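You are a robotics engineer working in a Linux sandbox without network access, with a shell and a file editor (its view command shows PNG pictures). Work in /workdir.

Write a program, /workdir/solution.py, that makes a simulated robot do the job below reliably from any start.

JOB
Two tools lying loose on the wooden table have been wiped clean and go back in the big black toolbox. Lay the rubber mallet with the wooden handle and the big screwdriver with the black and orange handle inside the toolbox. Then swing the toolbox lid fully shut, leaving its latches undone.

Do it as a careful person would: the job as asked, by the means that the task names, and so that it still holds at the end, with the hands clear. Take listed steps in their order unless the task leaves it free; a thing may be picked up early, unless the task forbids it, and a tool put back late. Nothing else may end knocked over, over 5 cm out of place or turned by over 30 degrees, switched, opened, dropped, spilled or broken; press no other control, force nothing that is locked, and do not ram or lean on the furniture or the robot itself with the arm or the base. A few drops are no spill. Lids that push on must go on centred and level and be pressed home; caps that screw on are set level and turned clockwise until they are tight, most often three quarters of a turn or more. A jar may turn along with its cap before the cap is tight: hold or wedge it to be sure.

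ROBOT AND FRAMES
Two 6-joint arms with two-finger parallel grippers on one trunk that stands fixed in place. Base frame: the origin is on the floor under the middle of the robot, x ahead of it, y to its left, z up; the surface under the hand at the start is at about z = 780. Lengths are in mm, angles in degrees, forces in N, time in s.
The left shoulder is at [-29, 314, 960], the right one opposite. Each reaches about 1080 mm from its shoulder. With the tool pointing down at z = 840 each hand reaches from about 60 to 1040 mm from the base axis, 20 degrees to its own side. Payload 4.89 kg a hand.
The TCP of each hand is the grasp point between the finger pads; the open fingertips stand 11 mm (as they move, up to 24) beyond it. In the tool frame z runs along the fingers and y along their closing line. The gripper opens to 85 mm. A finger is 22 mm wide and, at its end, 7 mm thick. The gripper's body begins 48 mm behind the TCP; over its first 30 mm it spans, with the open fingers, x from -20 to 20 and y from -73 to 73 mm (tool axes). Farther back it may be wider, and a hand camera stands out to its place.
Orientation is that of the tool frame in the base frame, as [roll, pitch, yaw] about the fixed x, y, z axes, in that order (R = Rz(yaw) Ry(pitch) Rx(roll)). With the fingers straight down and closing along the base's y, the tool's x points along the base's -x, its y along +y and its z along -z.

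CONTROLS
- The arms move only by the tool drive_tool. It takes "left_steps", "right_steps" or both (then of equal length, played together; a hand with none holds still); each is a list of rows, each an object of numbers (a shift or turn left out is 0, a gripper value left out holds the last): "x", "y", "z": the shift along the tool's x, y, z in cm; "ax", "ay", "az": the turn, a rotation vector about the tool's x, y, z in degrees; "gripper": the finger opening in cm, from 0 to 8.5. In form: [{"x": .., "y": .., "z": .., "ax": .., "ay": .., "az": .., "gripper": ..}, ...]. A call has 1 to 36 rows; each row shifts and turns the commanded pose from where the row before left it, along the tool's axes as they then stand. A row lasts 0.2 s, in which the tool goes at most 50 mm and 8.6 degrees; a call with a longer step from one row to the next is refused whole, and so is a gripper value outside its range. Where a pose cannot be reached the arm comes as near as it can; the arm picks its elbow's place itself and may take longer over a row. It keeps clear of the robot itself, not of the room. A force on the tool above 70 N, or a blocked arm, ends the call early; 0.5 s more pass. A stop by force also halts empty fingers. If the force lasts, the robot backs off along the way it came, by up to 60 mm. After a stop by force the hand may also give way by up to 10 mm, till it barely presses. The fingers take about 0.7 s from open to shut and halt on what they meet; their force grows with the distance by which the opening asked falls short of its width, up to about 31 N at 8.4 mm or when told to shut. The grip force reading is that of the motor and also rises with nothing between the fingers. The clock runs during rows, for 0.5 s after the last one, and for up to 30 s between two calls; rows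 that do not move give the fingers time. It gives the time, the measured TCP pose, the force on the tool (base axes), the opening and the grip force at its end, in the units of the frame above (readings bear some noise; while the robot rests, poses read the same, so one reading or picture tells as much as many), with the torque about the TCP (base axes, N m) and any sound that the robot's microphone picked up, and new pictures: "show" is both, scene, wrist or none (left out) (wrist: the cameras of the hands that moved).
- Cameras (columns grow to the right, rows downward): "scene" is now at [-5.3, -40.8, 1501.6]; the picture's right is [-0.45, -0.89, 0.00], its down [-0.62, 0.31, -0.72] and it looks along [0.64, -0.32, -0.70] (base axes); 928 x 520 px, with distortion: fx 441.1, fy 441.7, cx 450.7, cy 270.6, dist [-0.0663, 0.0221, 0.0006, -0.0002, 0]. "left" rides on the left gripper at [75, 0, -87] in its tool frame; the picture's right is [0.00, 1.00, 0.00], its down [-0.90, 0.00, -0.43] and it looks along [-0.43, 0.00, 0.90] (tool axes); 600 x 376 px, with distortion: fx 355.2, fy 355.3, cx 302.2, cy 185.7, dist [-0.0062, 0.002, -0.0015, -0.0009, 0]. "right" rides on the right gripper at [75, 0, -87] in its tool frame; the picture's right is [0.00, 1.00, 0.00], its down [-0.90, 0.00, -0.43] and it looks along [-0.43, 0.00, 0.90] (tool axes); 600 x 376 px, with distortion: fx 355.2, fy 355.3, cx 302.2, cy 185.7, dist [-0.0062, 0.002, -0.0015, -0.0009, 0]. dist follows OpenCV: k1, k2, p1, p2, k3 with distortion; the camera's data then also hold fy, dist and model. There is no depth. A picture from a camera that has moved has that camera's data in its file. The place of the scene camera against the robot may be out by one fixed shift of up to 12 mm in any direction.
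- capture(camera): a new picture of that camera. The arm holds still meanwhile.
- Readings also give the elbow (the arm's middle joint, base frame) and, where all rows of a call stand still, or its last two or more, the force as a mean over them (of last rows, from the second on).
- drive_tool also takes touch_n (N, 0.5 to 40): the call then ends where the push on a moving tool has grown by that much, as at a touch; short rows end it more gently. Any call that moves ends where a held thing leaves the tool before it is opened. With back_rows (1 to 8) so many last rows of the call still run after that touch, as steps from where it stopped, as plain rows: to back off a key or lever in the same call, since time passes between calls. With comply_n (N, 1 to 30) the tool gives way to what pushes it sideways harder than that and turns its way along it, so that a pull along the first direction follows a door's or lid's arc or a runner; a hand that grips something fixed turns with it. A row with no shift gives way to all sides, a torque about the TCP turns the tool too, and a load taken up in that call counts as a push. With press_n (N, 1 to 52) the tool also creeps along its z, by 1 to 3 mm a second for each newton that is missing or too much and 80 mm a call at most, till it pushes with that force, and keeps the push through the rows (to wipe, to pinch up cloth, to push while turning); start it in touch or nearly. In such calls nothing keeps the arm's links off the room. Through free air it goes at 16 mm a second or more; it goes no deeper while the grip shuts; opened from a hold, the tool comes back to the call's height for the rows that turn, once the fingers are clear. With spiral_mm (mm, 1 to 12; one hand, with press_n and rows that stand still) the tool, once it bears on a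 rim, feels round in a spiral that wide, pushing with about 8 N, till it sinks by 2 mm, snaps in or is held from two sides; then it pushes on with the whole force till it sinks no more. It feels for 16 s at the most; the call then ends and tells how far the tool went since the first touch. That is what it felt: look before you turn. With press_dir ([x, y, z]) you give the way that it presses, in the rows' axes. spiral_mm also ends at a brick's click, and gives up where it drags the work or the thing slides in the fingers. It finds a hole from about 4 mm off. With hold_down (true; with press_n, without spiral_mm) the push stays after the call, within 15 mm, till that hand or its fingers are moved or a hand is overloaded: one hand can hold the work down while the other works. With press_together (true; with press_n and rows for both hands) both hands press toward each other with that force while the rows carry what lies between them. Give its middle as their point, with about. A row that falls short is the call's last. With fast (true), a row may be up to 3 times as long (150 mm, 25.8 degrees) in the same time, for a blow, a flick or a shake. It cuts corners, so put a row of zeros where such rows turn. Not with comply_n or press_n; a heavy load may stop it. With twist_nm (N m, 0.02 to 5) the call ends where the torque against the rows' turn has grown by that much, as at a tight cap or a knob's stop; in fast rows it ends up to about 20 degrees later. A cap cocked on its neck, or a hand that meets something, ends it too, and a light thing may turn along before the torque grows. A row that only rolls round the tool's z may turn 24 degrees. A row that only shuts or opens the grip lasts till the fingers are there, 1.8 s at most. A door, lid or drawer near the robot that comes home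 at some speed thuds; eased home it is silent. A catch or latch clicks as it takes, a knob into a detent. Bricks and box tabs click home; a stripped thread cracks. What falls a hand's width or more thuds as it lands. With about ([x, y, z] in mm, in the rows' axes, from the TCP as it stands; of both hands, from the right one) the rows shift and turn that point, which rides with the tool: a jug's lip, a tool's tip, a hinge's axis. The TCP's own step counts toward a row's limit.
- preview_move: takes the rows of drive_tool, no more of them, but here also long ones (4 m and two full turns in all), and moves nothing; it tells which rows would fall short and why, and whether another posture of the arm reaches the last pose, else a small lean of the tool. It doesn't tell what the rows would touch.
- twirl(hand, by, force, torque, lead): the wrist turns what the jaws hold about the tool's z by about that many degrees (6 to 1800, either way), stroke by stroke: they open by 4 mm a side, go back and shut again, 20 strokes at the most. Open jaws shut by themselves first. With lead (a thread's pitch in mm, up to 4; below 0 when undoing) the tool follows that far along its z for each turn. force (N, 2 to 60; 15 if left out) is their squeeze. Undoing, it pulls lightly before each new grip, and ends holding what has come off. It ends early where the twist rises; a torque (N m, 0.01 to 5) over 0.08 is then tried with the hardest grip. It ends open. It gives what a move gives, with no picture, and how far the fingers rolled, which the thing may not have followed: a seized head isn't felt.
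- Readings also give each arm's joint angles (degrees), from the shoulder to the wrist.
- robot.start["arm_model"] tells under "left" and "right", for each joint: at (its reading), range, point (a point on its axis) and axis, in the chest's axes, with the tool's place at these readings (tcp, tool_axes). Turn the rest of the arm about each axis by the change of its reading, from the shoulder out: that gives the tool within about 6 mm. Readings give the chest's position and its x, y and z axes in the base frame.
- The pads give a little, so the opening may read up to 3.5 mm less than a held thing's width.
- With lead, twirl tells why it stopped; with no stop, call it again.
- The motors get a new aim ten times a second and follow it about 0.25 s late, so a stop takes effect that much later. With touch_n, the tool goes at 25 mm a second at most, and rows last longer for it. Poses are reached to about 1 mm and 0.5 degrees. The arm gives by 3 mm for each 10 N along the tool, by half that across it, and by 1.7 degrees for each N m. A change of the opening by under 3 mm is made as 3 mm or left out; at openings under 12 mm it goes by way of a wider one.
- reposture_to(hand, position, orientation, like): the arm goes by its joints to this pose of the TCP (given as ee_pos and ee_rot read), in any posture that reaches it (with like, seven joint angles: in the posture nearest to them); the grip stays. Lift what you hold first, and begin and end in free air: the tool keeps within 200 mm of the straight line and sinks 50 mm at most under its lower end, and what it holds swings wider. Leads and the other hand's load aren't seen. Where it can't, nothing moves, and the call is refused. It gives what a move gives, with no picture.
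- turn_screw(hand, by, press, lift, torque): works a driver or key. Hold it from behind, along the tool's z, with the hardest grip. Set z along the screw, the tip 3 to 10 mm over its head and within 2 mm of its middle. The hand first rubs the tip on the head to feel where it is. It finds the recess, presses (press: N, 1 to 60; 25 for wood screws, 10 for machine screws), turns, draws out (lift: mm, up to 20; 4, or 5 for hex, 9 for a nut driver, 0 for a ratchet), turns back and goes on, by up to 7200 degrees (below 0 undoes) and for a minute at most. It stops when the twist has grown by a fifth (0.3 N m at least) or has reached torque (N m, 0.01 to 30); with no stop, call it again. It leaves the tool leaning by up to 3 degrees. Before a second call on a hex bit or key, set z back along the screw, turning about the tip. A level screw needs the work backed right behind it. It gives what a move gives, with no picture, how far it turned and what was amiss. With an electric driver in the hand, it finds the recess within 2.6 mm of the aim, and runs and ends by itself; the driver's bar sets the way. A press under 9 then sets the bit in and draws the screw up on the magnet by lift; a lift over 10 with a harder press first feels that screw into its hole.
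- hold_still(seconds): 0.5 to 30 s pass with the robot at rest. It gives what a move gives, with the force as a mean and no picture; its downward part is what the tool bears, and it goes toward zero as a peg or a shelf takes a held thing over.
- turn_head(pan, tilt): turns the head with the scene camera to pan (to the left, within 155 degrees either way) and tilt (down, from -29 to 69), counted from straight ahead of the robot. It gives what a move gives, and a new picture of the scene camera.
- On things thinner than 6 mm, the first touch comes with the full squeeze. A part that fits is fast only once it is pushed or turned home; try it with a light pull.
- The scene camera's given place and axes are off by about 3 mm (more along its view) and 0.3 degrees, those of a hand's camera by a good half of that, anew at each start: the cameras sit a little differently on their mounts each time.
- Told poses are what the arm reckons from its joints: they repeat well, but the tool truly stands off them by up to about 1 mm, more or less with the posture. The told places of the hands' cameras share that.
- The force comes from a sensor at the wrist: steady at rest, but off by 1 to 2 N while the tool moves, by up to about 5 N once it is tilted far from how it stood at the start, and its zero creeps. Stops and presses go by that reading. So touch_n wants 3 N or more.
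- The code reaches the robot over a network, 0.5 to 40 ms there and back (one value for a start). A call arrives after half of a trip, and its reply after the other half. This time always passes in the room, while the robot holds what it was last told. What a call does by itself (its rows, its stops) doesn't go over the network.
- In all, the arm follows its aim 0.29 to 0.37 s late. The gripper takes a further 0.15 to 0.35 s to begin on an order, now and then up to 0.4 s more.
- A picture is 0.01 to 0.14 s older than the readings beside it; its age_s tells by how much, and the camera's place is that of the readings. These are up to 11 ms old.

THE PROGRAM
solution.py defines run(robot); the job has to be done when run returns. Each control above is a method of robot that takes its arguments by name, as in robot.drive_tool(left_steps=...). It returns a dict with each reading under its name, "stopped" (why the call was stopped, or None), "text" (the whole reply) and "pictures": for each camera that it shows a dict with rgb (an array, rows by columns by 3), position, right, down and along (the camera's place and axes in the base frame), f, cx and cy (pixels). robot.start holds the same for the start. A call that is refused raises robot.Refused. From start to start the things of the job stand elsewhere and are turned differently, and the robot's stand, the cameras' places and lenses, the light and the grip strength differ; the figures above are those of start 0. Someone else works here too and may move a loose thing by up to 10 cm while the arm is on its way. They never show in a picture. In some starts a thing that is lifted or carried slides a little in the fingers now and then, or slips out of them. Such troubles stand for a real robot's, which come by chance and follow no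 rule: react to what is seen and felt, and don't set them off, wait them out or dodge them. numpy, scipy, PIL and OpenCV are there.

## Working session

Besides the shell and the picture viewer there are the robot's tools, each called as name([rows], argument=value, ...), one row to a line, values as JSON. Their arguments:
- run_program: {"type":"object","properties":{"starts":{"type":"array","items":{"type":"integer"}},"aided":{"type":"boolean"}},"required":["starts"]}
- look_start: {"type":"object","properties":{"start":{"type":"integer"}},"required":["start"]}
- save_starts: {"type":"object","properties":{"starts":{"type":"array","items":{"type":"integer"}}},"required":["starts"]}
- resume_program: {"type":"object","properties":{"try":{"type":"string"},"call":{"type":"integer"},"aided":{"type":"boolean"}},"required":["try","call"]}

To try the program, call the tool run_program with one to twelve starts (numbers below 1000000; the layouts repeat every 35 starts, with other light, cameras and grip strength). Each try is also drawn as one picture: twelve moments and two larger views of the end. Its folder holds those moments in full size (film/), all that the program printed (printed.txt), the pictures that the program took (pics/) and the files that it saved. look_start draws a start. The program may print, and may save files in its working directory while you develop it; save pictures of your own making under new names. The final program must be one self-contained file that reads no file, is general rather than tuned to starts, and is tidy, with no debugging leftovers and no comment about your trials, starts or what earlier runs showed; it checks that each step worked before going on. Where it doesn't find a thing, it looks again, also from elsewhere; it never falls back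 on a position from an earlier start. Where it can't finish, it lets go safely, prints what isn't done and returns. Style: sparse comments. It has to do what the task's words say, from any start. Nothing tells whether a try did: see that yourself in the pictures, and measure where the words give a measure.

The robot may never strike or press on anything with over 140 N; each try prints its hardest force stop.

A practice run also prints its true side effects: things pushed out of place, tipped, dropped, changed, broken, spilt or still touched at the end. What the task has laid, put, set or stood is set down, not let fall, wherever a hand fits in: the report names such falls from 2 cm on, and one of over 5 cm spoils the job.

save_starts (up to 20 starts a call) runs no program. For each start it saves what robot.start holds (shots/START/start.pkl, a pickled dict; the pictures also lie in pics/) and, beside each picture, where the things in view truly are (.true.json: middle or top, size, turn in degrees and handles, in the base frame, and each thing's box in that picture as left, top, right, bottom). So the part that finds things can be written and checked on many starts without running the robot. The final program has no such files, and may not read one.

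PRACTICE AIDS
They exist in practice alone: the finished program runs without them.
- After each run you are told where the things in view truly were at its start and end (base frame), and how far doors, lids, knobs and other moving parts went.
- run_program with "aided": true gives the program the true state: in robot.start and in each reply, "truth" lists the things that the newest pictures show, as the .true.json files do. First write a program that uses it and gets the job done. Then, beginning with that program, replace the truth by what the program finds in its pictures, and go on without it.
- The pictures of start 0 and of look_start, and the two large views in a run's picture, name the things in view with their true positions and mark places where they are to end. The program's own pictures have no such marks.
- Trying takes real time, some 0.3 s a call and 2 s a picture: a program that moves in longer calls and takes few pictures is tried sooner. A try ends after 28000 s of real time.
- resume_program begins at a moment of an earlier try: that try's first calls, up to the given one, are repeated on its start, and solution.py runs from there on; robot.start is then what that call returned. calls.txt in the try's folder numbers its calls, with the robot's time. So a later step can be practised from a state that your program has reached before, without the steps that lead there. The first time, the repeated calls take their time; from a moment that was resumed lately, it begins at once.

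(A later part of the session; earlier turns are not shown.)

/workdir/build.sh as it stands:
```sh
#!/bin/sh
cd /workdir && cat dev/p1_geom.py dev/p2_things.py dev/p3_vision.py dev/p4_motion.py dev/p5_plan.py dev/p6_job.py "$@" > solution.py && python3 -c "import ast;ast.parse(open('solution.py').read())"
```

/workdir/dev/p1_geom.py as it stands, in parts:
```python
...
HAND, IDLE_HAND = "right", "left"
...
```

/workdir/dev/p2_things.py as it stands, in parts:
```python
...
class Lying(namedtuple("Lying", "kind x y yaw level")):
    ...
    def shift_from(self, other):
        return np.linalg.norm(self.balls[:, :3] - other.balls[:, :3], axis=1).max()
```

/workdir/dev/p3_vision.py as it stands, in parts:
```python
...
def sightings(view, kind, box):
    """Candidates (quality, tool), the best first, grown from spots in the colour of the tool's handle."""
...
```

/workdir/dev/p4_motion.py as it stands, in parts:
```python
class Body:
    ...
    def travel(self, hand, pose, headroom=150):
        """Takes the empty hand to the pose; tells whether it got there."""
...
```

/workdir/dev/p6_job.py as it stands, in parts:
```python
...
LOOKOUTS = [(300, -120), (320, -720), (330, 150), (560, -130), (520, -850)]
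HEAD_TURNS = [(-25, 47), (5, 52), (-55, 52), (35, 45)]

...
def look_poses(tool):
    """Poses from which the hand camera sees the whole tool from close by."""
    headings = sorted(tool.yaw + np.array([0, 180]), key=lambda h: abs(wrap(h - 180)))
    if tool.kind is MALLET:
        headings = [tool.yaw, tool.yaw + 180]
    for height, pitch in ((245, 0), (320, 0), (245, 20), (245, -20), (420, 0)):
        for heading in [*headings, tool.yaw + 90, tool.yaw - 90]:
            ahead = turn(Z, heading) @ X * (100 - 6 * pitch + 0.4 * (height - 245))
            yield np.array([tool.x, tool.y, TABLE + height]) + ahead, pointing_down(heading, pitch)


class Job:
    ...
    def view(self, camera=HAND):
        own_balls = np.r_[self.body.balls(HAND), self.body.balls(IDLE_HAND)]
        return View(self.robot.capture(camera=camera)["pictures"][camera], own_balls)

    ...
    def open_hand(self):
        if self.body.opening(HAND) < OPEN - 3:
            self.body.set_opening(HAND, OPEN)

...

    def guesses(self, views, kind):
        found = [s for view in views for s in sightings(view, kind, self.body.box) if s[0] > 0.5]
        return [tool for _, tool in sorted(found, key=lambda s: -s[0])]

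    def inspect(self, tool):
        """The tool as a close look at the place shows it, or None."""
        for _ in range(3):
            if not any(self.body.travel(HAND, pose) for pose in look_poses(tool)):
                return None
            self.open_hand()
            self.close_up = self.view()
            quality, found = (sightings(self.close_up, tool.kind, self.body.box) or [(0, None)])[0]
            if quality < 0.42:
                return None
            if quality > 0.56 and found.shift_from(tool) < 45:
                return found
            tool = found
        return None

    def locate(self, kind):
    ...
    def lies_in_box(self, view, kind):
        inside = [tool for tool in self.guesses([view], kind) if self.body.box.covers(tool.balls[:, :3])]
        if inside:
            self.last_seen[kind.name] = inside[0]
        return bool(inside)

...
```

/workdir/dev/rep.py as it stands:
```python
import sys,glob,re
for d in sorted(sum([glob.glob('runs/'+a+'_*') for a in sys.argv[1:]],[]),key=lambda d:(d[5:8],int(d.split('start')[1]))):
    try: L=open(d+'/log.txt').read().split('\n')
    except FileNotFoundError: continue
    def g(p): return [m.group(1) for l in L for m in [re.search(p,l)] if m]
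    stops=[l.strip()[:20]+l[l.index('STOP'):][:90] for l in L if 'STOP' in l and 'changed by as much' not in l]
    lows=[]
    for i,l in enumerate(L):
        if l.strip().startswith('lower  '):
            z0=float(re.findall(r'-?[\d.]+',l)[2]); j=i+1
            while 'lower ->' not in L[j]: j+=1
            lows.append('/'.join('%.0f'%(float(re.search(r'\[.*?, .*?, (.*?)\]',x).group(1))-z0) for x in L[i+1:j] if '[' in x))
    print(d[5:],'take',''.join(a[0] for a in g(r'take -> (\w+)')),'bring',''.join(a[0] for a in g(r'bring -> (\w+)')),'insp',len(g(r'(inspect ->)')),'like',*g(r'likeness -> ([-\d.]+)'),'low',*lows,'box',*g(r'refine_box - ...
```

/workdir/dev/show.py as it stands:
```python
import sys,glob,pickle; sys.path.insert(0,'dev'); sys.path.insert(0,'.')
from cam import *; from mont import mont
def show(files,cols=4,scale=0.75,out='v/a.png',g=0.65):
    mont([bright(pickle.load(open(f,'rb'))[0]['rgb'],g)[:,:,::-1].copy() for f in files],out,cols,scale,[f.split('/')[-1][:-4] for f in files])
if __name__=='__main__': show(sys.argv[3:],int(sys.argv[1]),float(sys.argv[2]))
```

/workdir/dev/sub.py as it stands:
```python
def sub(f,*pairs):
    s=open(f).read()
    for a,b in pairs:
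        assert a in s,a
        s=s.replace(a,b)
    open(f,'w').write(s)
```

View /workdir/v/a.png

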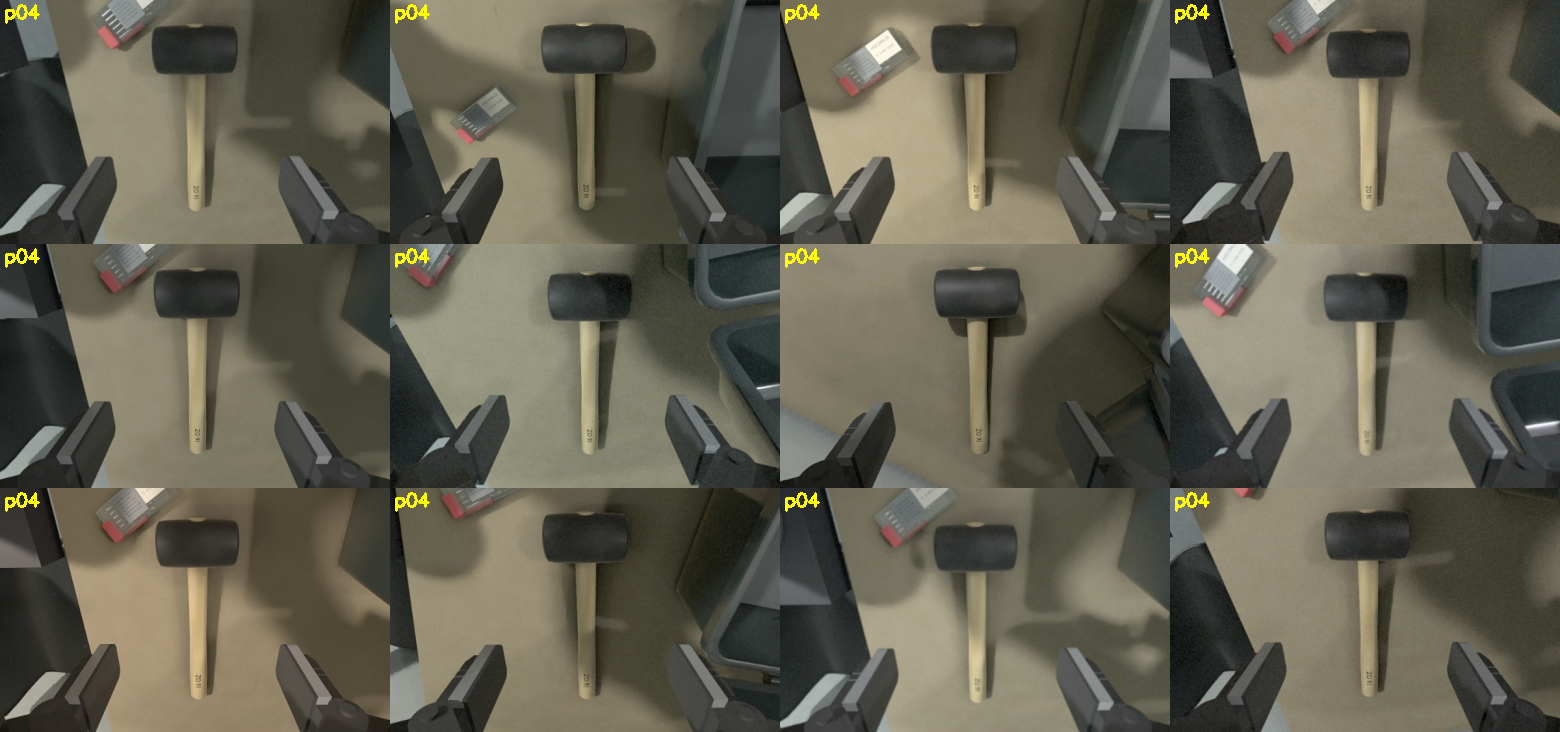

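```bash
cd /workdir && python3 - <<'E'
import sys; sys.path.insert(0,'dev')
from sub import sub
sub('dev/p6_job.py',
('''((245, 0), (320, 0), (245, 20), (245, -20), (420, 0))''','''((260, 0), (330, 0), (260, 20), (260, -20), (420, 0))'''),
('''(100 - 6 * pitch + 0.4 * (height - 245))''','''(0.43 * height - 6 * pitch)'''),
('''    def guesses(self, views, kind):
        found = [s for view in views for s in sightings(view, kind, self.body.box) if s[0] > 0.5]
''','''    def guesses(self, views, kind, least=LIKELY):
        found = [s for view in views for s in sightings(view, kind, self.body.box) if s[0] > least]
'''),
('''        for _ in range(3):
            if not any(self.body.travel(HAND, pose) for pose in look_poses(tool)):
                return None
            self.open_hand()
            self.close_up = self.view()
            quality, found = (sightings(self.close_up, tool.kind, self.body.box) or [(0, None)])[0]
            if quality < 0.42:
                return None
            if quality > 0.56 and found.shift_from(tool) < 45:
                return found
            tool = found
        return None
''','''        poses = look_poses(tool)
        for _ in range(4):
            if not any(self.body.travel(HAND, pose) for pose in poses):
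                break
            self.open_hand()
            self.close_up = self.view()
            quality, found = (sightings(self.close_up, tool.kind, self.body.box) or [(0, tool)])[0]
            moved = found.shift_from(tool) > 45
            if quality < (LIKELY if moved else FAINT):
                break
            if moved:
                tool, poses = found, look_poses(found)
            elif quality > SURE:
                return found
        return None
'''),
('''self.guesses([view], kind) if self.body''','''self.guesses([view], kind, SURE) if self.body'''),
('''HEAD_TURNS = ''','''FAINT, LIKELY, SURE = 0.4, 0.5, 0.59
HEAD_TURNS = '''),
)
E
./build.sh dev/trace.py; python3 dev/t9.py
```

```text
('mallet', 'box') false [0.54 0.53 0.53 0.53] miss []
    true 14 [0.81 0.82 0.82 0.83 0.83 0.83 0.83 0.84] err [2.85 1.8  0.33] [1.37 1.65 0.36] [6.04 4.11 0.95]
('mallet', 'left') false [0.6  0.58 0.56 0.55] miss []
    true 2 [0.58 0.6 ] err [ 0.24  0.53 -0.92] [4.9  2.95 0.47] [5.14 3.48 1.39]
('mallet', 'mallet210') false [0.47 0.47 0.46 0.46] miss []
    true 9 [0.75 0.76 0.77 0.82 0.83 0.83 0.84 0.85] err [ 1.7   2.62 -0.29] [1.36 1.1  0.32] [4.19 3.7  0.94]
('mallet', 'mallet70') false [0.48 0.46 0.44 0.44] miss []
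('mallet', 'right') false [0.49 0.49 0.48 0.48] miss []
    true 29 [0.73 0.73 0.75 0.75 0.76 0.76 0.77 0.77] err [ 1.25  0.87 -0.37] [2.49 2.11 0.28] [7.14 5.95 1.1 ]
('mallet', 'scene') false [0.58 0.58 0.57 0.55] miss ['shot8', 'shot16']
    true 25 [0.61 0.62 0.66 0.69 0.71 0.71 0.71 0.71] err [ 9.66  1.8  -0.35] [5.36 3.5  0.33] [22.86  9.65  0.98]
('mallet', 'screwdriver210') false [0.38 0.37 0.36 0.36] miss []
('mallet', 'screwdriver70') false [0.37 0.35 0.35 0.33] miss []
('screwdriver', 'box') false [0.49 0.48 0.48 0.47] miss []
    true 7 [0.68 0.7  0.73 0.74 0.74 0.75 0.75] err [-0.51 -0.17 -0.02] [1.5  2.4  0.33] [3.16 3.89 0.66]
('screwdriver', 'left') false [0.51 0.5  0.49 0.49] miss []
    true 12 [0.63 0.71 0.72 0.72 0.72 0.76 0.76 0.77] err [-2.25  0.29 -0.04] [2.07 1.81 0.41] [5.94 3.71 0.65]
('screwdriver', 'mallet210') false [0.42 0.38 0.38 0.37] miss []
('screwdriver', 'mallet70') false [0.43 0.42 0.42 0.33] miss []
('screwdriver', 'right') false [0.43 0.42 0.42 0.42] miss []
    true 20 [0.64 0.71 0.71 0.72 0.72 0.72 0.75 0.75] err [-0.13  0.28  0.13] [2.43 1.92 0.43] [4.81 4.85 1.35]
('screwdriver', 'scene') false [0.58 0.57 0.56 0.55] miss []
    true 28 [0.65 0.67 0.67 0.67 0.67 0.68 0.68 0.69] err [ 0.4  -0.87  0.04] [3.95 4.55 0.52] [ 8.89 11.36  0.91]
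('screwdriver', 'screwdriver210') false [0.46 0.36 0.3  0.3 ] miss []
    true 7 [0.61 0.62 0.74 0.75 0.75 0.77 0.77] err [-0.68 -0.16 -0.04] [1.24 2.32 0.25] [2.81 3.26 0.43]
('screwdriver', 'screwdriver70') false [0 0 0 0] miss []
    true 7 [0.54 0.54 0.67 0.69 0.69 0.69 0.71] err [-0.74 -0.34 -0.02] [1.46 2.43 0.3 ] [4.   3.31 0.53]
```

run_program(starts=[3,7,8,10,12,14,4,6,9,13,18,19])

```text
start 3: the program ran to its end; ended at 143 s after 59 calls; force stops 0; side effects: none; picture: runs/010_start3/film.png
truly, at the start (base frame, mm): rubber mallet middle [508.0, -455.0, 802.0], turned 89.0 degrees; toolbox top [950.0, -396.0, 784.0], turned 90.0 degrees; black and orange flat screwdriver middle [323.0, -5.0, 792.0], turned 129.0 degrees; toolbox lid middle [950.0, -643.0, 1046.0], turned to 112.0 degrees (shut 0.0, open 112.0)
truly, at the end (base frame, mm): rubber mallet middle [830.0, -359.0, 806.0], turned 180.0 degrees; black and orange flat screwdriver middle [836.0, -436.0, 797.0], turned 180.0 degrees; toolbox lid middle [950.0, -395.0, 983.0], turned to -0.0 degrees (shut 0.0, open 112.0)
truly, parts that move: toolbox lid turns from 0 (shut) to 112 (open) degrees: 112 at the start, -0 to 112 on the way, -0 at the end; chair-end toolbox latch turns from 0 (shut) to 165 (open) degrees: 165 at the start, 165 to 165 on the way, 165 at the end; bit case lid turns from 0 (shut) to 100 (open) degrees: -0 at the start, -0 to -0 on the way, -0 at the end; bit case clasp turns from 0 (shut) to 85 (open) degrees: 0 at the start, 0 to 0 on the way, 0 at the end; front-end toolbox latch turns from 0 (shut) to 165 (open) degrees: 165 at the start, 165 to 165 on the way, 165 at the end; combination pliers arm turns from 0 (shut) to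 38 (open) degrees: 0 at the start, 0 to 0 on the way, 0 at the end; carrying handle turns from 0 (shut) to 90 (open) degrees: -0 at the start, -0 to -0 on the way, -0 at the end
Both tools lie in the toolbox and its lid is shut.

start 7: the program ran to its end; ended at 141 s after 60 calls; force stops 0; side effects: none; picture: runs/010_start7/film.png
truly, at the start (base frame, mm): rubber mallet middle [380.0, -649.0, 802.0], turned 90.0 degrees; toolbox top [900.0, -446.0, 784.0], turned 90.0 degrees; black and orange flat screwdriver middle [302.0, -125.0, 792.0], turned 60.0 degrees; toolbox lid middle [900.0, -693.0, 1046.0], turned to 112.0 degrees (shut 0.0, open 112.0)
truly, at the end (base frame, mm): rubber mallet middle [782.0, -402.0, 806.0], turned -180.0 degrees; toolbox top [900.0, -445.0, 784.0], turned 90.0 degrees; black and orange flat screwdriver middle [801.0, -475.0, 797.0], turned 0.0 degrees; toolbox lid middle [900.0, -445.0, 983.0], turned to -0.0 degrees (shut 0.0, open 112.0)
truly, parts that move: toolbox lid turns from 0 (shut) to 112 (open) degrees: 112 at the start, -0 to 112 on the way, -0 at the end; chair-end toolbox latch turns from 0 (shut) to 165 (open) degrees: 165 at the start, 165 to 165 on the way, 165 at the end; bit case lid turns from 0 (shut) to 100 (open) degrees: -0 at the start, -0 to -0 on the way, -0 at the end; bit case clasp turns from 0 (shut) to 85 (open) degrees: 0 at the start, 0 to 0 on the way, 0 at the end; carrying handle turns from 0 (shut) to 90 (open) degrees: -0 at the start, -0 to -0 on the way, -0 at the end
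Both tools lie in the toolbox and its lid is shut.

start 8: the program ran to its end; ended at 142 s after 59 calls; force stops 0; side effects: none; picture: runs/010_start8/film.png
truly, at the start (base frame, mm): rubber mallet middle [380.0, -649.0, 802.0], turned 90.0 degrees; toolbox top [900.0, -446.0, 784.0], turned 90.0 degrees; black and orange flat screwdriver middle [269.0, -125.0, 792.0], turned -130.0 degrees; toolbox lid middle [900.0, -693.0, 1046.0], turned to 112.0 degrees (shut 0.0, open 112.0)
truly, at the end (base frame, mm): rubber mallet middle [780.0, -409.0, 806.0], turned -180.0 degrees; toolbox top [900.0, -445.0, 784.0], turned 90.0 degrees; black and orange flat screwdriver middle [788.0, -481.0, 797.0], turned -179.0 degrees; toolbox lid middle [900.0, -445.0, 983.0], turned to -0.0 degrees (shut 0.0, open 112.0)
truly, parts that move: toolbox lid turns from 0 (shut) to 112 (open) degrees: 112 at the start, -0 to 112 on the way, -0 at the end; chair-end toolbox latch turns from 0 (shut) to 165 (open) degrees: 165 at the start, 165 to 165 on the way, 165 at the end; bit case lid turns from 0 (shut) to 100 (open) degrees: -0 at the start, -0 to -0 on the way, -0 at the end; bit case clasp turns from 0 (shut) to 85 (open) degrees: 0 at the start, 0 to 0 on the way, 0 at the end; front-end toolbox latch turns from 0 (shut) to 165 (open) degrees: 165 at the start, 165 to 165 on the way, 165 at the end; combination pliers arm turns from 0 (shut) to 38 (open) degrees: 0 at the start, 0 to 0 on the way, 0 at the end; carrying handle turns from 0 (shut) to 90 (open) degrees: -0 at the start, -0 to -0 on the way, -0 at the end
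Both tools lie in the toolbox and its lid is shut.

start 10: the program ran to its end; ended at 145 s after 60 calls; force stops 0; side effects: none; picture: runs/010_start10/film.png
truly, at the start (base frame, mm): rubber mallet middle [457.0, -699.0, 802.0], turned 79.0 degrees; toolbox top [900.0, -446.0, 784.0], turned 90.0 degrees; black and orange flat screwdriver middle [358.0, 16.0, 792.0], turned -139.0 degrees; toolbox lid middle [900.0, -693.0, 1046.0], turned to 112.0 degrees (shut 0.0, open 112.0)
truly, at the end (base frame, mm): rubber mallet middle [782.0, -406.0, 806.0], turned -180.0 degrees; toolbox top [900.0, -445.0, 784.0], turned 90.0 degrees; black and orange flat screwdriver middle [780.0, -476.0, 797.0], turned -180.0 degrees; toolbox lid middle [900.0, -445.0, 983.0], turned to -0.0 degrees (shut 0.0, open 112.0)
truly, parts that move: toolbox lid turns from 0 (shut) to 112 (open) degrees: 112 at the start, -0 to 112 on the way, -0 at the end; chair-end toolbox latch turns from 0 (shut) to 165 (open) degrees: 165 at the start, 165 to 165 on the way, 165 at the end; bit case lid turns from 0 (shut) to 100 (open) degrees: -0 at the start, -0 to -0 on the way, -0 at the end; bit case clasp turns from 0 (shut) to 85 (open) degrees: 0 at the start, 0 to 0 on the way, 0 at the end; combination pliers arm turns from 0 (shut) to 38 (open) degrees: 0 at the start, 0 to 0 on the way, 0 at the end; front-end toolbox latch turns from 0 (shut) to 165 (open) degrees: 165 at the start, 165 to 165 on the way, 165 at the end; carrying handle turns from 0 (shut) to 90 (open) degrees: -0 at the start, -0 to -0 on the way, -0 at the end
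Both tools lie in the toolbox and its lid is shut.

start 12: the program ran to its end; ended at 144 s after 60 calls; force stops 0; side effects: none; picture: runs/010_start12/film.png
truly, at the start (base frame, mm): rubber mallet middle [452.0, -707.0, 802.0], turned 80.0 degrees; toolbox top [900.0, -496.0, 784.0], turned 90.0 degrees; black and orange flat screwdriver middle [245.0, -331.0, 792.0], turned 77.0 degrees; toolbox lid middle [900.0, -743.0, 1046.0], turned to 112.0 degrees (shut 0.0, open 112.0)
truly, at the end (base frame, mm): toolbox top [900.0, -495.0, 784.0], turned 90.0 degrees; toolbox lid middle [900.0, -495.0, 983.0], turned to -0.0 degrees (shut 0.0, open 112.0)
truly, parts that move: toolbox lid turns from 0 (shut) to 112 (open) degrees: 112 at the start, -0 to 112 on the way, -0 at the end; chair-end toolbox latch turns from 0 (shut) to 165 (open) degrees: 165 at the start, 165 to 165 on the way, 165 at the end; bit case lid turns from 0 (shut) to 100 (open) degrees: -0 at the start, -0 to -0 on the way, -0 at the end; bit case clasp turns from 0 (shut) to 85 (open) degrees: 0 at the start, 0 to 0 on the way, 0 at the end; combination pliers arm turns from 0 (shut) to 38 (open) degrees: 0 at the start, 0 to 0 on the way, 0 at the end; carrying handle turns from 0 (shut) to 90 (open) degrees: -0 at the start, -0 to -0 on the way, -0 at the end
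Both tools lie in the toolbox and its lid is shut.

start 14: the program ran to its end; ended at 146 s after 60 calls; force stops 0; side effects: none; picture: runs/010_start14/film.png
truly, at the start (base frame, mm): rubber mallet middle [380.0, -649.0, 802.0], turned 90.0 degrees; toolbox top [900.0, -446.0, 784.0], turned 90.0 degrees; black and orange flat screwdriver middle [379.0, 82.0, 792.0], turned -116.0 degrees; toolbox lid middle [900.0, -693.0, 1046.0], turned to 112.0 degrees (shut 0.0, open 112.0)
truly, at the end (base frame, mm): rubber mallet middle [781.0, -405.0, 806.0], turned -180.0 degrees; toolbox top [900.0, -446.0, 784.0], turned 90.0 degrees; black and orange flat screwdriver middle [740.0, -479.0, 797.0], turned -180.0 degrees; toolbox lid middle [900.0, -446.0, 983.0], turned to -0.0 degrees (shut 0.0, open 112.0)
truly, parts that move: toolbox lid turns from 0 (shut) to 112 (open) degrees: 112 at the start, -0 to 112 on the way, -0 at the end; chair-end toolbox latch turns from 0 (shut) to 165 (open) degrees: 165 at the start, 165 to 165 on the way, 165 at the end; bit case lid turns from 0 (shut) to 100 (open) degrees: -0 at the start, -0 to -0 on the way, -0 at the end; bit case clasp turns from 0 (shut) to 85 (open) degrees: 0 at the start, 0 to 0 on the way, 0 at the end; combination pliers arm turns from 0 (shut) to 38 (open) degrees: 0 at the start, 0 to 0 on the way, 0 at the end; carrying handle turns from 0 (shut) to 90 (open) degrees: -0 at the start, -0 to -0 on the way, -0 at the end
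Both tools lie in the toolbox and its lid is shut.

start 4: the program ran to its end; ended at 142 s after 60 calls; force stops 0; side effects: none; picture: runs/010_start4/film.png
truly, at the start (base frame, mm): rubber mallet middle [407.0, -699.0, 802.0], turned 81.0 degrees; toolbox top [900.0, -446.0, 784.0], turned 90.0 degrees; black and orange flat screwdriver middle [305.0, -148.0, 792.0], turned 151.0 degrees; toolbox lid middle [900.0, -693.0, 1046.0], turned to 112.0 degrees (shut 0.0, open 112.0)
truly, at the end (base frame, mm): rubber mallet middle [779.0, -408.0, 806.0], turned -180.0 degrees; toolbox top [900.0, -446.0, 784.0], turned 90.0 degrees; black and orange flat screwdriver middle [787.0, -481.0, 797.0], turned -179.0 degrees; toolbox lid middle [900.0, -446.0, 983.0], turned to -0.0 degrees (shut 0.0, open 112.0)
truly, parts that move: toolbox lid turns from 0 (shut) to 112 (open) degrees: 112 at the start, -0 to 112 on the way, -0 at the end; chair-end toolbox latch turns from 0 (shut) to 165 (open) degrees: 165 at the start, 165 to 165 on the way, 165 at the end; bit case lid turns from 0 (shut) to 100 (open) degrees: -0 at the start, -0 to -0 on the way, -0 at the end; bit case clasp turns from 0 (shut) to 85 (open) degrees: 0 at the start, 0 to 0 on the way, 0 at the end; front-end toolbox latch turns from 0 (shut) to 165 (open) degrees: 165 at the start, 165 to 165 on the way, 165 at the end; combination pliers arm turns from 0 (shut) to 38 (open) degrees: 0 at the start, 0 to 0 on the way, 0 at the end; carrying handle turns from 0 (shut) to 90 (open) degrees: -0 at the start, -0 to -0 on the way, -0 at the end
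Both tools lie in the toolbox and its lid is shut.

start 6: the program ran to its end; ended at 145 s after 60 calls; force stops 0; side effects: none; picture: runs/010_start6/film.png
truly, at the start (base frame, mm): rubber mallet middle [485.0, -544.0, 802.0], turned 95.0 degrees; toolbox top [900.0, -446.0, 784.0], turned 90.0 degrees; black and orange flat screwdriver middle [393.0, -81.0, 792.0], turned -49.0 degrees; toolbox lid middle [900.0, -693.0, 1046.0], turned to 112.0 degrees (shut 0.0, open 112.0)
truly, at the end (base frame, mm): rubber mallet middle [780.0, -410.0, 806.0], turned -180.0 degrees; toolbox top [900.0, -445.0, 784.0], turned 90.0 degrees; black and orange flat screwdriver middle [811.0, -480.0, 797.0], turned -1.0 degrees; toolbox lid middle [900.0, -445.0, 983.0], turned to -0.0 degrees (shut 0.0, open 112.0)
truly, parts that move: toolbox lid turns from 0 (shut) to 112 (open) degrees: 112 at the start, -0 to 112 on the way, -0 at the end; chair-end toolbox latch turns from 0 (shut) to 165 (open) degrees: 165 at the start, 165 to 165 on the way, 165 at the end; bit case lid turns from 0 (shut) to 100 (open) degrees: -0 at the start, -0 to -0 on the way, -0 at the end; bit case clasp turns from 0 (shut) to 85 (open) degrees: 0 at the start, 0 to 0 on the way, 0 at the end; carrying handle turns from 0 (shut) to 90 (open) degrees: -0 at the start, -0 to -0 on the way, -0 at the end
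Both tools lie in the toolbox and its lid is shut.

start 9: the program ran to its end; ended at 144 s after 60 calls; force stops 0; side effects: none; picture: runs/010_start9/film.png
truly, at the start (base frame, mm): rubber mallet middle [380.0, -649.0, 802.0], turned 90.0 degrees; toolbox top [900.0, -446.0, 784.0], turned 90.0 degrees; black and orange flat screwdriver middle [250.0, -232.0, 792.0], turned -69.0 degrees; toolbox lid middle [900.0, -693.0, 1046.0], turned to 112.0 degrees (shut 0.0, open 112.0)
truly, at the end (base frame, mm): rubber mallet middle [783.0, -411.0, 806.0], turned -180.0 degrees; toolbox top [900.0, -445.0, 784.0], turned 90.0 degrees; black and orange flat screwdriver middle [812.0, -486.0, 797.0], turned 1.0 degrees; toolbox lid middle [900.0, -445.0, 983.0], turned to -0.0 degrees (shut 0.0, open 112.0)
truly, parts that move: toolbox lid turns from 0 (shut) to 112 (open) degrees: 112 at the start, -0 to 112 on the way, -0 at the end; chair-end toolbox latch turns from 0 (shut) to 165 (open) degrees: 165 at the start, 165 to 165 on the way, 165 at the end; bit case lid turns from 0 (shut) to 100 (open) degrees: -0 at the start, -0 to -0 on the way, -0 at the end; bit case clasp turns from 0 (shut) to 85 (open) degrees: 0 at the start, 0 to 0 on the way, 0 at the end; carrying handle turns from 0 (shut) to 90 (open) degrees: -0 at the start, -0 to -0 on the way, -0 at the end
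Both tools lie in the toolbox and its lid is shut.

start 13: the program ran to its end; ended at 144 s after 59 calls; force stops 0; side effects: none; picture: runs/010_start13/film.png
truly, at the start (base frame, mm): rubber mallet middle [501.0, -482.0, 802.0], turned -80.0 degrees; toolbox top [950.0, -396.0, 784.0], turned 90.0 degrees; black and orange flat screwdriver middle [336.0, 87.0, 792.0], turned 99.0 degrees; toolbox lid middle [950.0, -643.0, 1046.0], turned to 112.0 degrees (shut 0.0, open 112.0)
truly, at the end (base frame, mm): rubber mallet middle [833.0, -353.0, 806.0], turned -180.0 degrees; black and orange flat screwdriver middle [790.0, -430.0, 797.0], turned -178.0 degrees; toolbox lid middle [950.0, -395.0, 983.0], turned to -0.0 degrees (shut 0.0, open 112.0)
truly, parts that move: toolbox lid turns from 0 (shut) to 112 (open) degrees: 112 at the start, -0 to 112 on the way, -0 at the end; chair-end toolbox latch turns from 0 (shut) to 165 (open) degrees: 165 at the start, 165 to 165 on the way, 165 at the end; bit case lid turns from 0 (shut) to 100 (open) degrees: -0 at the start, -0 to -0 on the way, -0 at the end; bit case clasp turns from 0 (shut) to 85 (open) degrees: 0 at the start, 0 to 0 on the way, 0 at the end; combination pliers arm turns from 0 (shut) to 38 (open) degrees: 0 at the start, 0 to 0 on the way, 0 at the end; carrying handle turns from 0 (shut) to 90 (open) degrees: -0 at the start, -0 to -0 on the way, -0 at the end
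Both tools lie in the toolbox and its lid is shut.

start 18: the program ran to its end; ended at 140 s after 59 calls; force stops 0; side effects: none; picture: runs/010_start18/film.png
truly, at the start (base frame, mm): rubber mallet middle [511.0, -595.0, 802.0], turned 87.0 degrees; toolbox top [950.0, -396.0, 784.0], turned 90.0 degrees; black and orange flat screwdriver middle [378.0, -187.0, 792.0], turned 103.0 degrees; toolbox lid middle [950.0, -643.0, 1046.0], turned to 112.0 degrees (shut 0.0, open 112.0)
truly, at the end (base frame, mm): rubber mallet middle [830.0, -358.0, 806.0], turned 180.0 degrees; black and orange flat screwdriver middle [841.0, -434.0, 797.0], turned -180.0 degrees; toolbox lid middle [950.0, -395.0, 983.0], turned to -0.0 degrees (shut 0.0, open 112.0)
truly, parts that move: toolbox lid turns from 0 (shut) to 112 (open) degrees: 112 at the start, -0 to 112 on the way, -0 at the end; chair-end toolbox latch turns from 0 (shut) to 165 (open) degrees: 165 at the start, 165 to 165 on the way, 165 at the end; bit case lid turns from 0 (shut) to 100 (open) degrees: -0 at the start, -0 to -0 on the way, -0 at the end; bit case clasp turns from 0 (shut) to 85 (open) degrees: 0 at the start, 0 to 0 on the way, 0 at the end; combination pliers arm turns from 0 (shut) to 38 (open) degrees: 0 at the start, 0 to 0 on the way, 0 at the end; front-end toolbox latch turns from 0 (shut) to 165 (open) degrees: 165 at the start, 165 to 165 on the way, 165 at the end; carrying handle turns from 0 (shut) to 90 (open) degrees: -0 at the start, -0 to -0 on the way, -0 at the end
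Both tools lie in the toolbox and its lid is shut.

start 19: the program ran to its end; ended at 142 s after 59 calls; force stops 0; side effects: none; picture: runs/010_start19/film.png
truly, at the start (base frame, mm): rubber mallet middle [380.0, -599.0, 802.0], turned 90.0 degrees; toolbox top [900.0, -396.0, 784.0], turned 90.0 degrees; black and orange flat screwdriver middle [278.0, -155.0, 792.0], turned -43.0 degrees; toolbox lid middle [900.0, -643.0, 1046.0], turned to 112.0 degrees (shut 0.0, open 112.0)
truly, at the end (base frame, mm): rubber mallet middle [780.0, -356.0, 806.0], turned -180.0 degrees; black and orange flat screwdriver middle [801.0, -432.0, 797.0], turned -1.0 degrees; toolbox lid middle [900.0, -396.0, 983.0], turned to -0.0 degrees (shut 0.0, open 112.0)
truly, parts that move: toolbox lid turns from 0 (shut) to 112 (open) degrees: 112 at the start, -0 to 112 on the way, -0 at the end; chair-end toolbox latch turns from 0 (shut) to 165 (open) degrees: 165 at the start, 165 to 165 on the way, 165 at the end; bit case lid turns from 0 (shut) to 100 (open) degrees: -0 at the start, -0 to -0 on the way, -0 at the end; bit case clasp turns from 0 (shut) to 85 (open) degrees: 0 at the start, 0 to 0 on the way, 0 at the end; carrying handle turns from 0 (shut) to 90 (open) degrees: -0 at the start, -0 to -0 on the way, -0 at the end
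Both tools lie in the toolbox and its lid is shut.
```

```bash
cd /workdir && python3 dev/rep.py 010 | cut -c1-260; grep -v '^ *\. ' runs/010_start12/log.txt | cut -c1-170 | sed -n 30,70p; python3 dev/show.py 3 0.85 runs/010_start12/p{08,09,10,11,12,13}.pkl
```

```text
010_start3 take TT bring TT insp 2 like 0.92 0.73 0.91 0.85 low 1 -6 box 0.90 0.90 0.90 0.90 0.41 lid 0.58 111.52 True
010_start4 take TT bring TT insp 2 like 0.95 0.65 0.92 0.88 low 1 -3 box 0.89 0.90 0.90 0.90 0.34 lid 0.45 111.71 True
010_start6 take TT bring TT insp 2 like 0.93 0.67 0.94 0.91 low 7/4 -4 box 0.89 0.89 0.90 0.89 0.35 lid 0.60 111.68 True
010_start7 take TT bring TT insp 2 like 0.93 0.60 0.95 0.89 low 10/9 -3 box 0.89 0.91 0.90 0.90 0.32 lid 0.57 112.08 True
010_start8 take TT bring TT insp 2 like 0.92 0.58 0.87 0.86 low 1 -2 box 0.90 0.89 0.89 0.90 0.35 lid 0.61 111.33 True
010_start9 take TT bring TT insp 2 like 0.94 0.57 0.94 0.86 low 6/4 -1 box 0.89 0.89 0.89 0.89 0.35 lid 0.59 111.59 True
010_start10 take TT bring TT insp 2 like 0.96 0.72 0.81 0.84 low 5 -2 box 0.90 0.89 0.90 0.90 0.35 lid 0.48 111.89 True
010_start12 take TT bring TT insp 2 like 0.97 0.72 0.81 0.73 low 5 -4 box 0.89 0.89 0.90 0.89 0.36 lid 0.62 111.51 True
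010_start13 take TT bring TT insp 2 like 0.95 0.71 0.89 0.85 low 0 -6 box 0.90 0.90 0.90 0.90 0.40 lid 0.61 111.73 True
010_start14 take TT bring TT insp 2 like 0.93 0.59 0.81 0.81 low 8/6 -2 box 0.89 0.89 0.89 0.89 0.37 lid 0.59 112.09 True
010_start18 take TT bring TT insp 2 like 0.94 0.67 0.85 0.82 low 1 -5 box 0.89 0.89 0.90 0.91 0.39 lid 0.39 111.59 True
010_start19 take TT bring TT insp 2 like 0.91 0.56 0.94 0.91 low 1 -6 box 0.89 0.90 0.89 0.89 0.41 lid 0.60 111.47 True
  bring -> True (0.0s)
  pic 7
  refine_box -> [0.89 box[ 900.6 -496.1    0. ]] (0.1s)
  lies_in_box  view mallet
    sightings -> [[0.86 mallet(779,-457,-179,784)] [0.86 mallet(779,-457,-179,784)] [0.86 mallet(779,-457,-179,784)]] (0.8s)
  lies_in_box -> True (0.8s)
stow -> None (1.7s)
stow  screwdriver
  locate  screwdriver
    inspect  screwdriver(246,-332,77,780)
      pic 8
      sightings -> [[0.71 screwdriver(244,-333,77,780)] [0.71 screwdriver(244,-333,77,780)] [0.34 screwdriver(265,-443,92,780)]] (0.1s)
    inspect -> screwdriver(244,-333,77,780) (0.1s)
  locate -> screwdriver(244,-333,77,780) (0.1s)
  choose_plan  screwdriver(244,-333,77,780) []
  choose_plan -> Plan((-58.0, 180, -34, 0) goal screwdriver(781,-544,0,784) place [ 737. -539.  820.] h171 n13) (0.3s)
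  take  screwdriver(244,-333,77,780) [[ 233. -381.  809.] .]
    pic 9
    likeness -> 0.81 (0.0s)
    pic 10
    likeness -> 0.73 (0.0s)
  take -> True (0.1s)
  bring  screwdriver Plan((-58.0, 180, -34, 0) goal screwdriver(781,-544,0,784) place [ 737. -539.  820.] h171 n13)
    lower  screwdriver [[ 737. -539.  820.] .]
    lower -> True (0.0s)
  bring -> True (0.0s)
  pic 11
  refine_box -> [0.90 box[ 900.3 -496.2   -0. ]] (0.1s)
  lies_in_box  view screwdriver
    sightings -> [[0.74 screwdriver(785,-551,1,784)] [0.74 screwdriver(785,-551,1,784)] [0.39 screwdriver(960,-237,-51,780)]] (0.2s)
  lies_in_box -> True (0.2s)
stow -> None (0.9s)
pic 12
refine_box -> [0.89 box[ 900.4 -496.2   -0. ]] (0.1s)
lies_in_box  view mallet
  sightings -> [[0.84 mallet(779,-457,-179,784)] [0.84 mallet(779,-457,-179,784)] [0.84 mallet(779,-457,-179,784)]] (0.8s)
lies_in_box -> True (0.8s)
lies_in_box  view screwdriver
  sightings -> [[0.75 screwdriver(784,-551,1,784)] [0.75 screwdriver(784,-551,1,784)] [0.44 screwdriver(1217,-578,-38,784)]] (0.2s)
lies_in_box -> True (0.2s)
swing_lid  20
```

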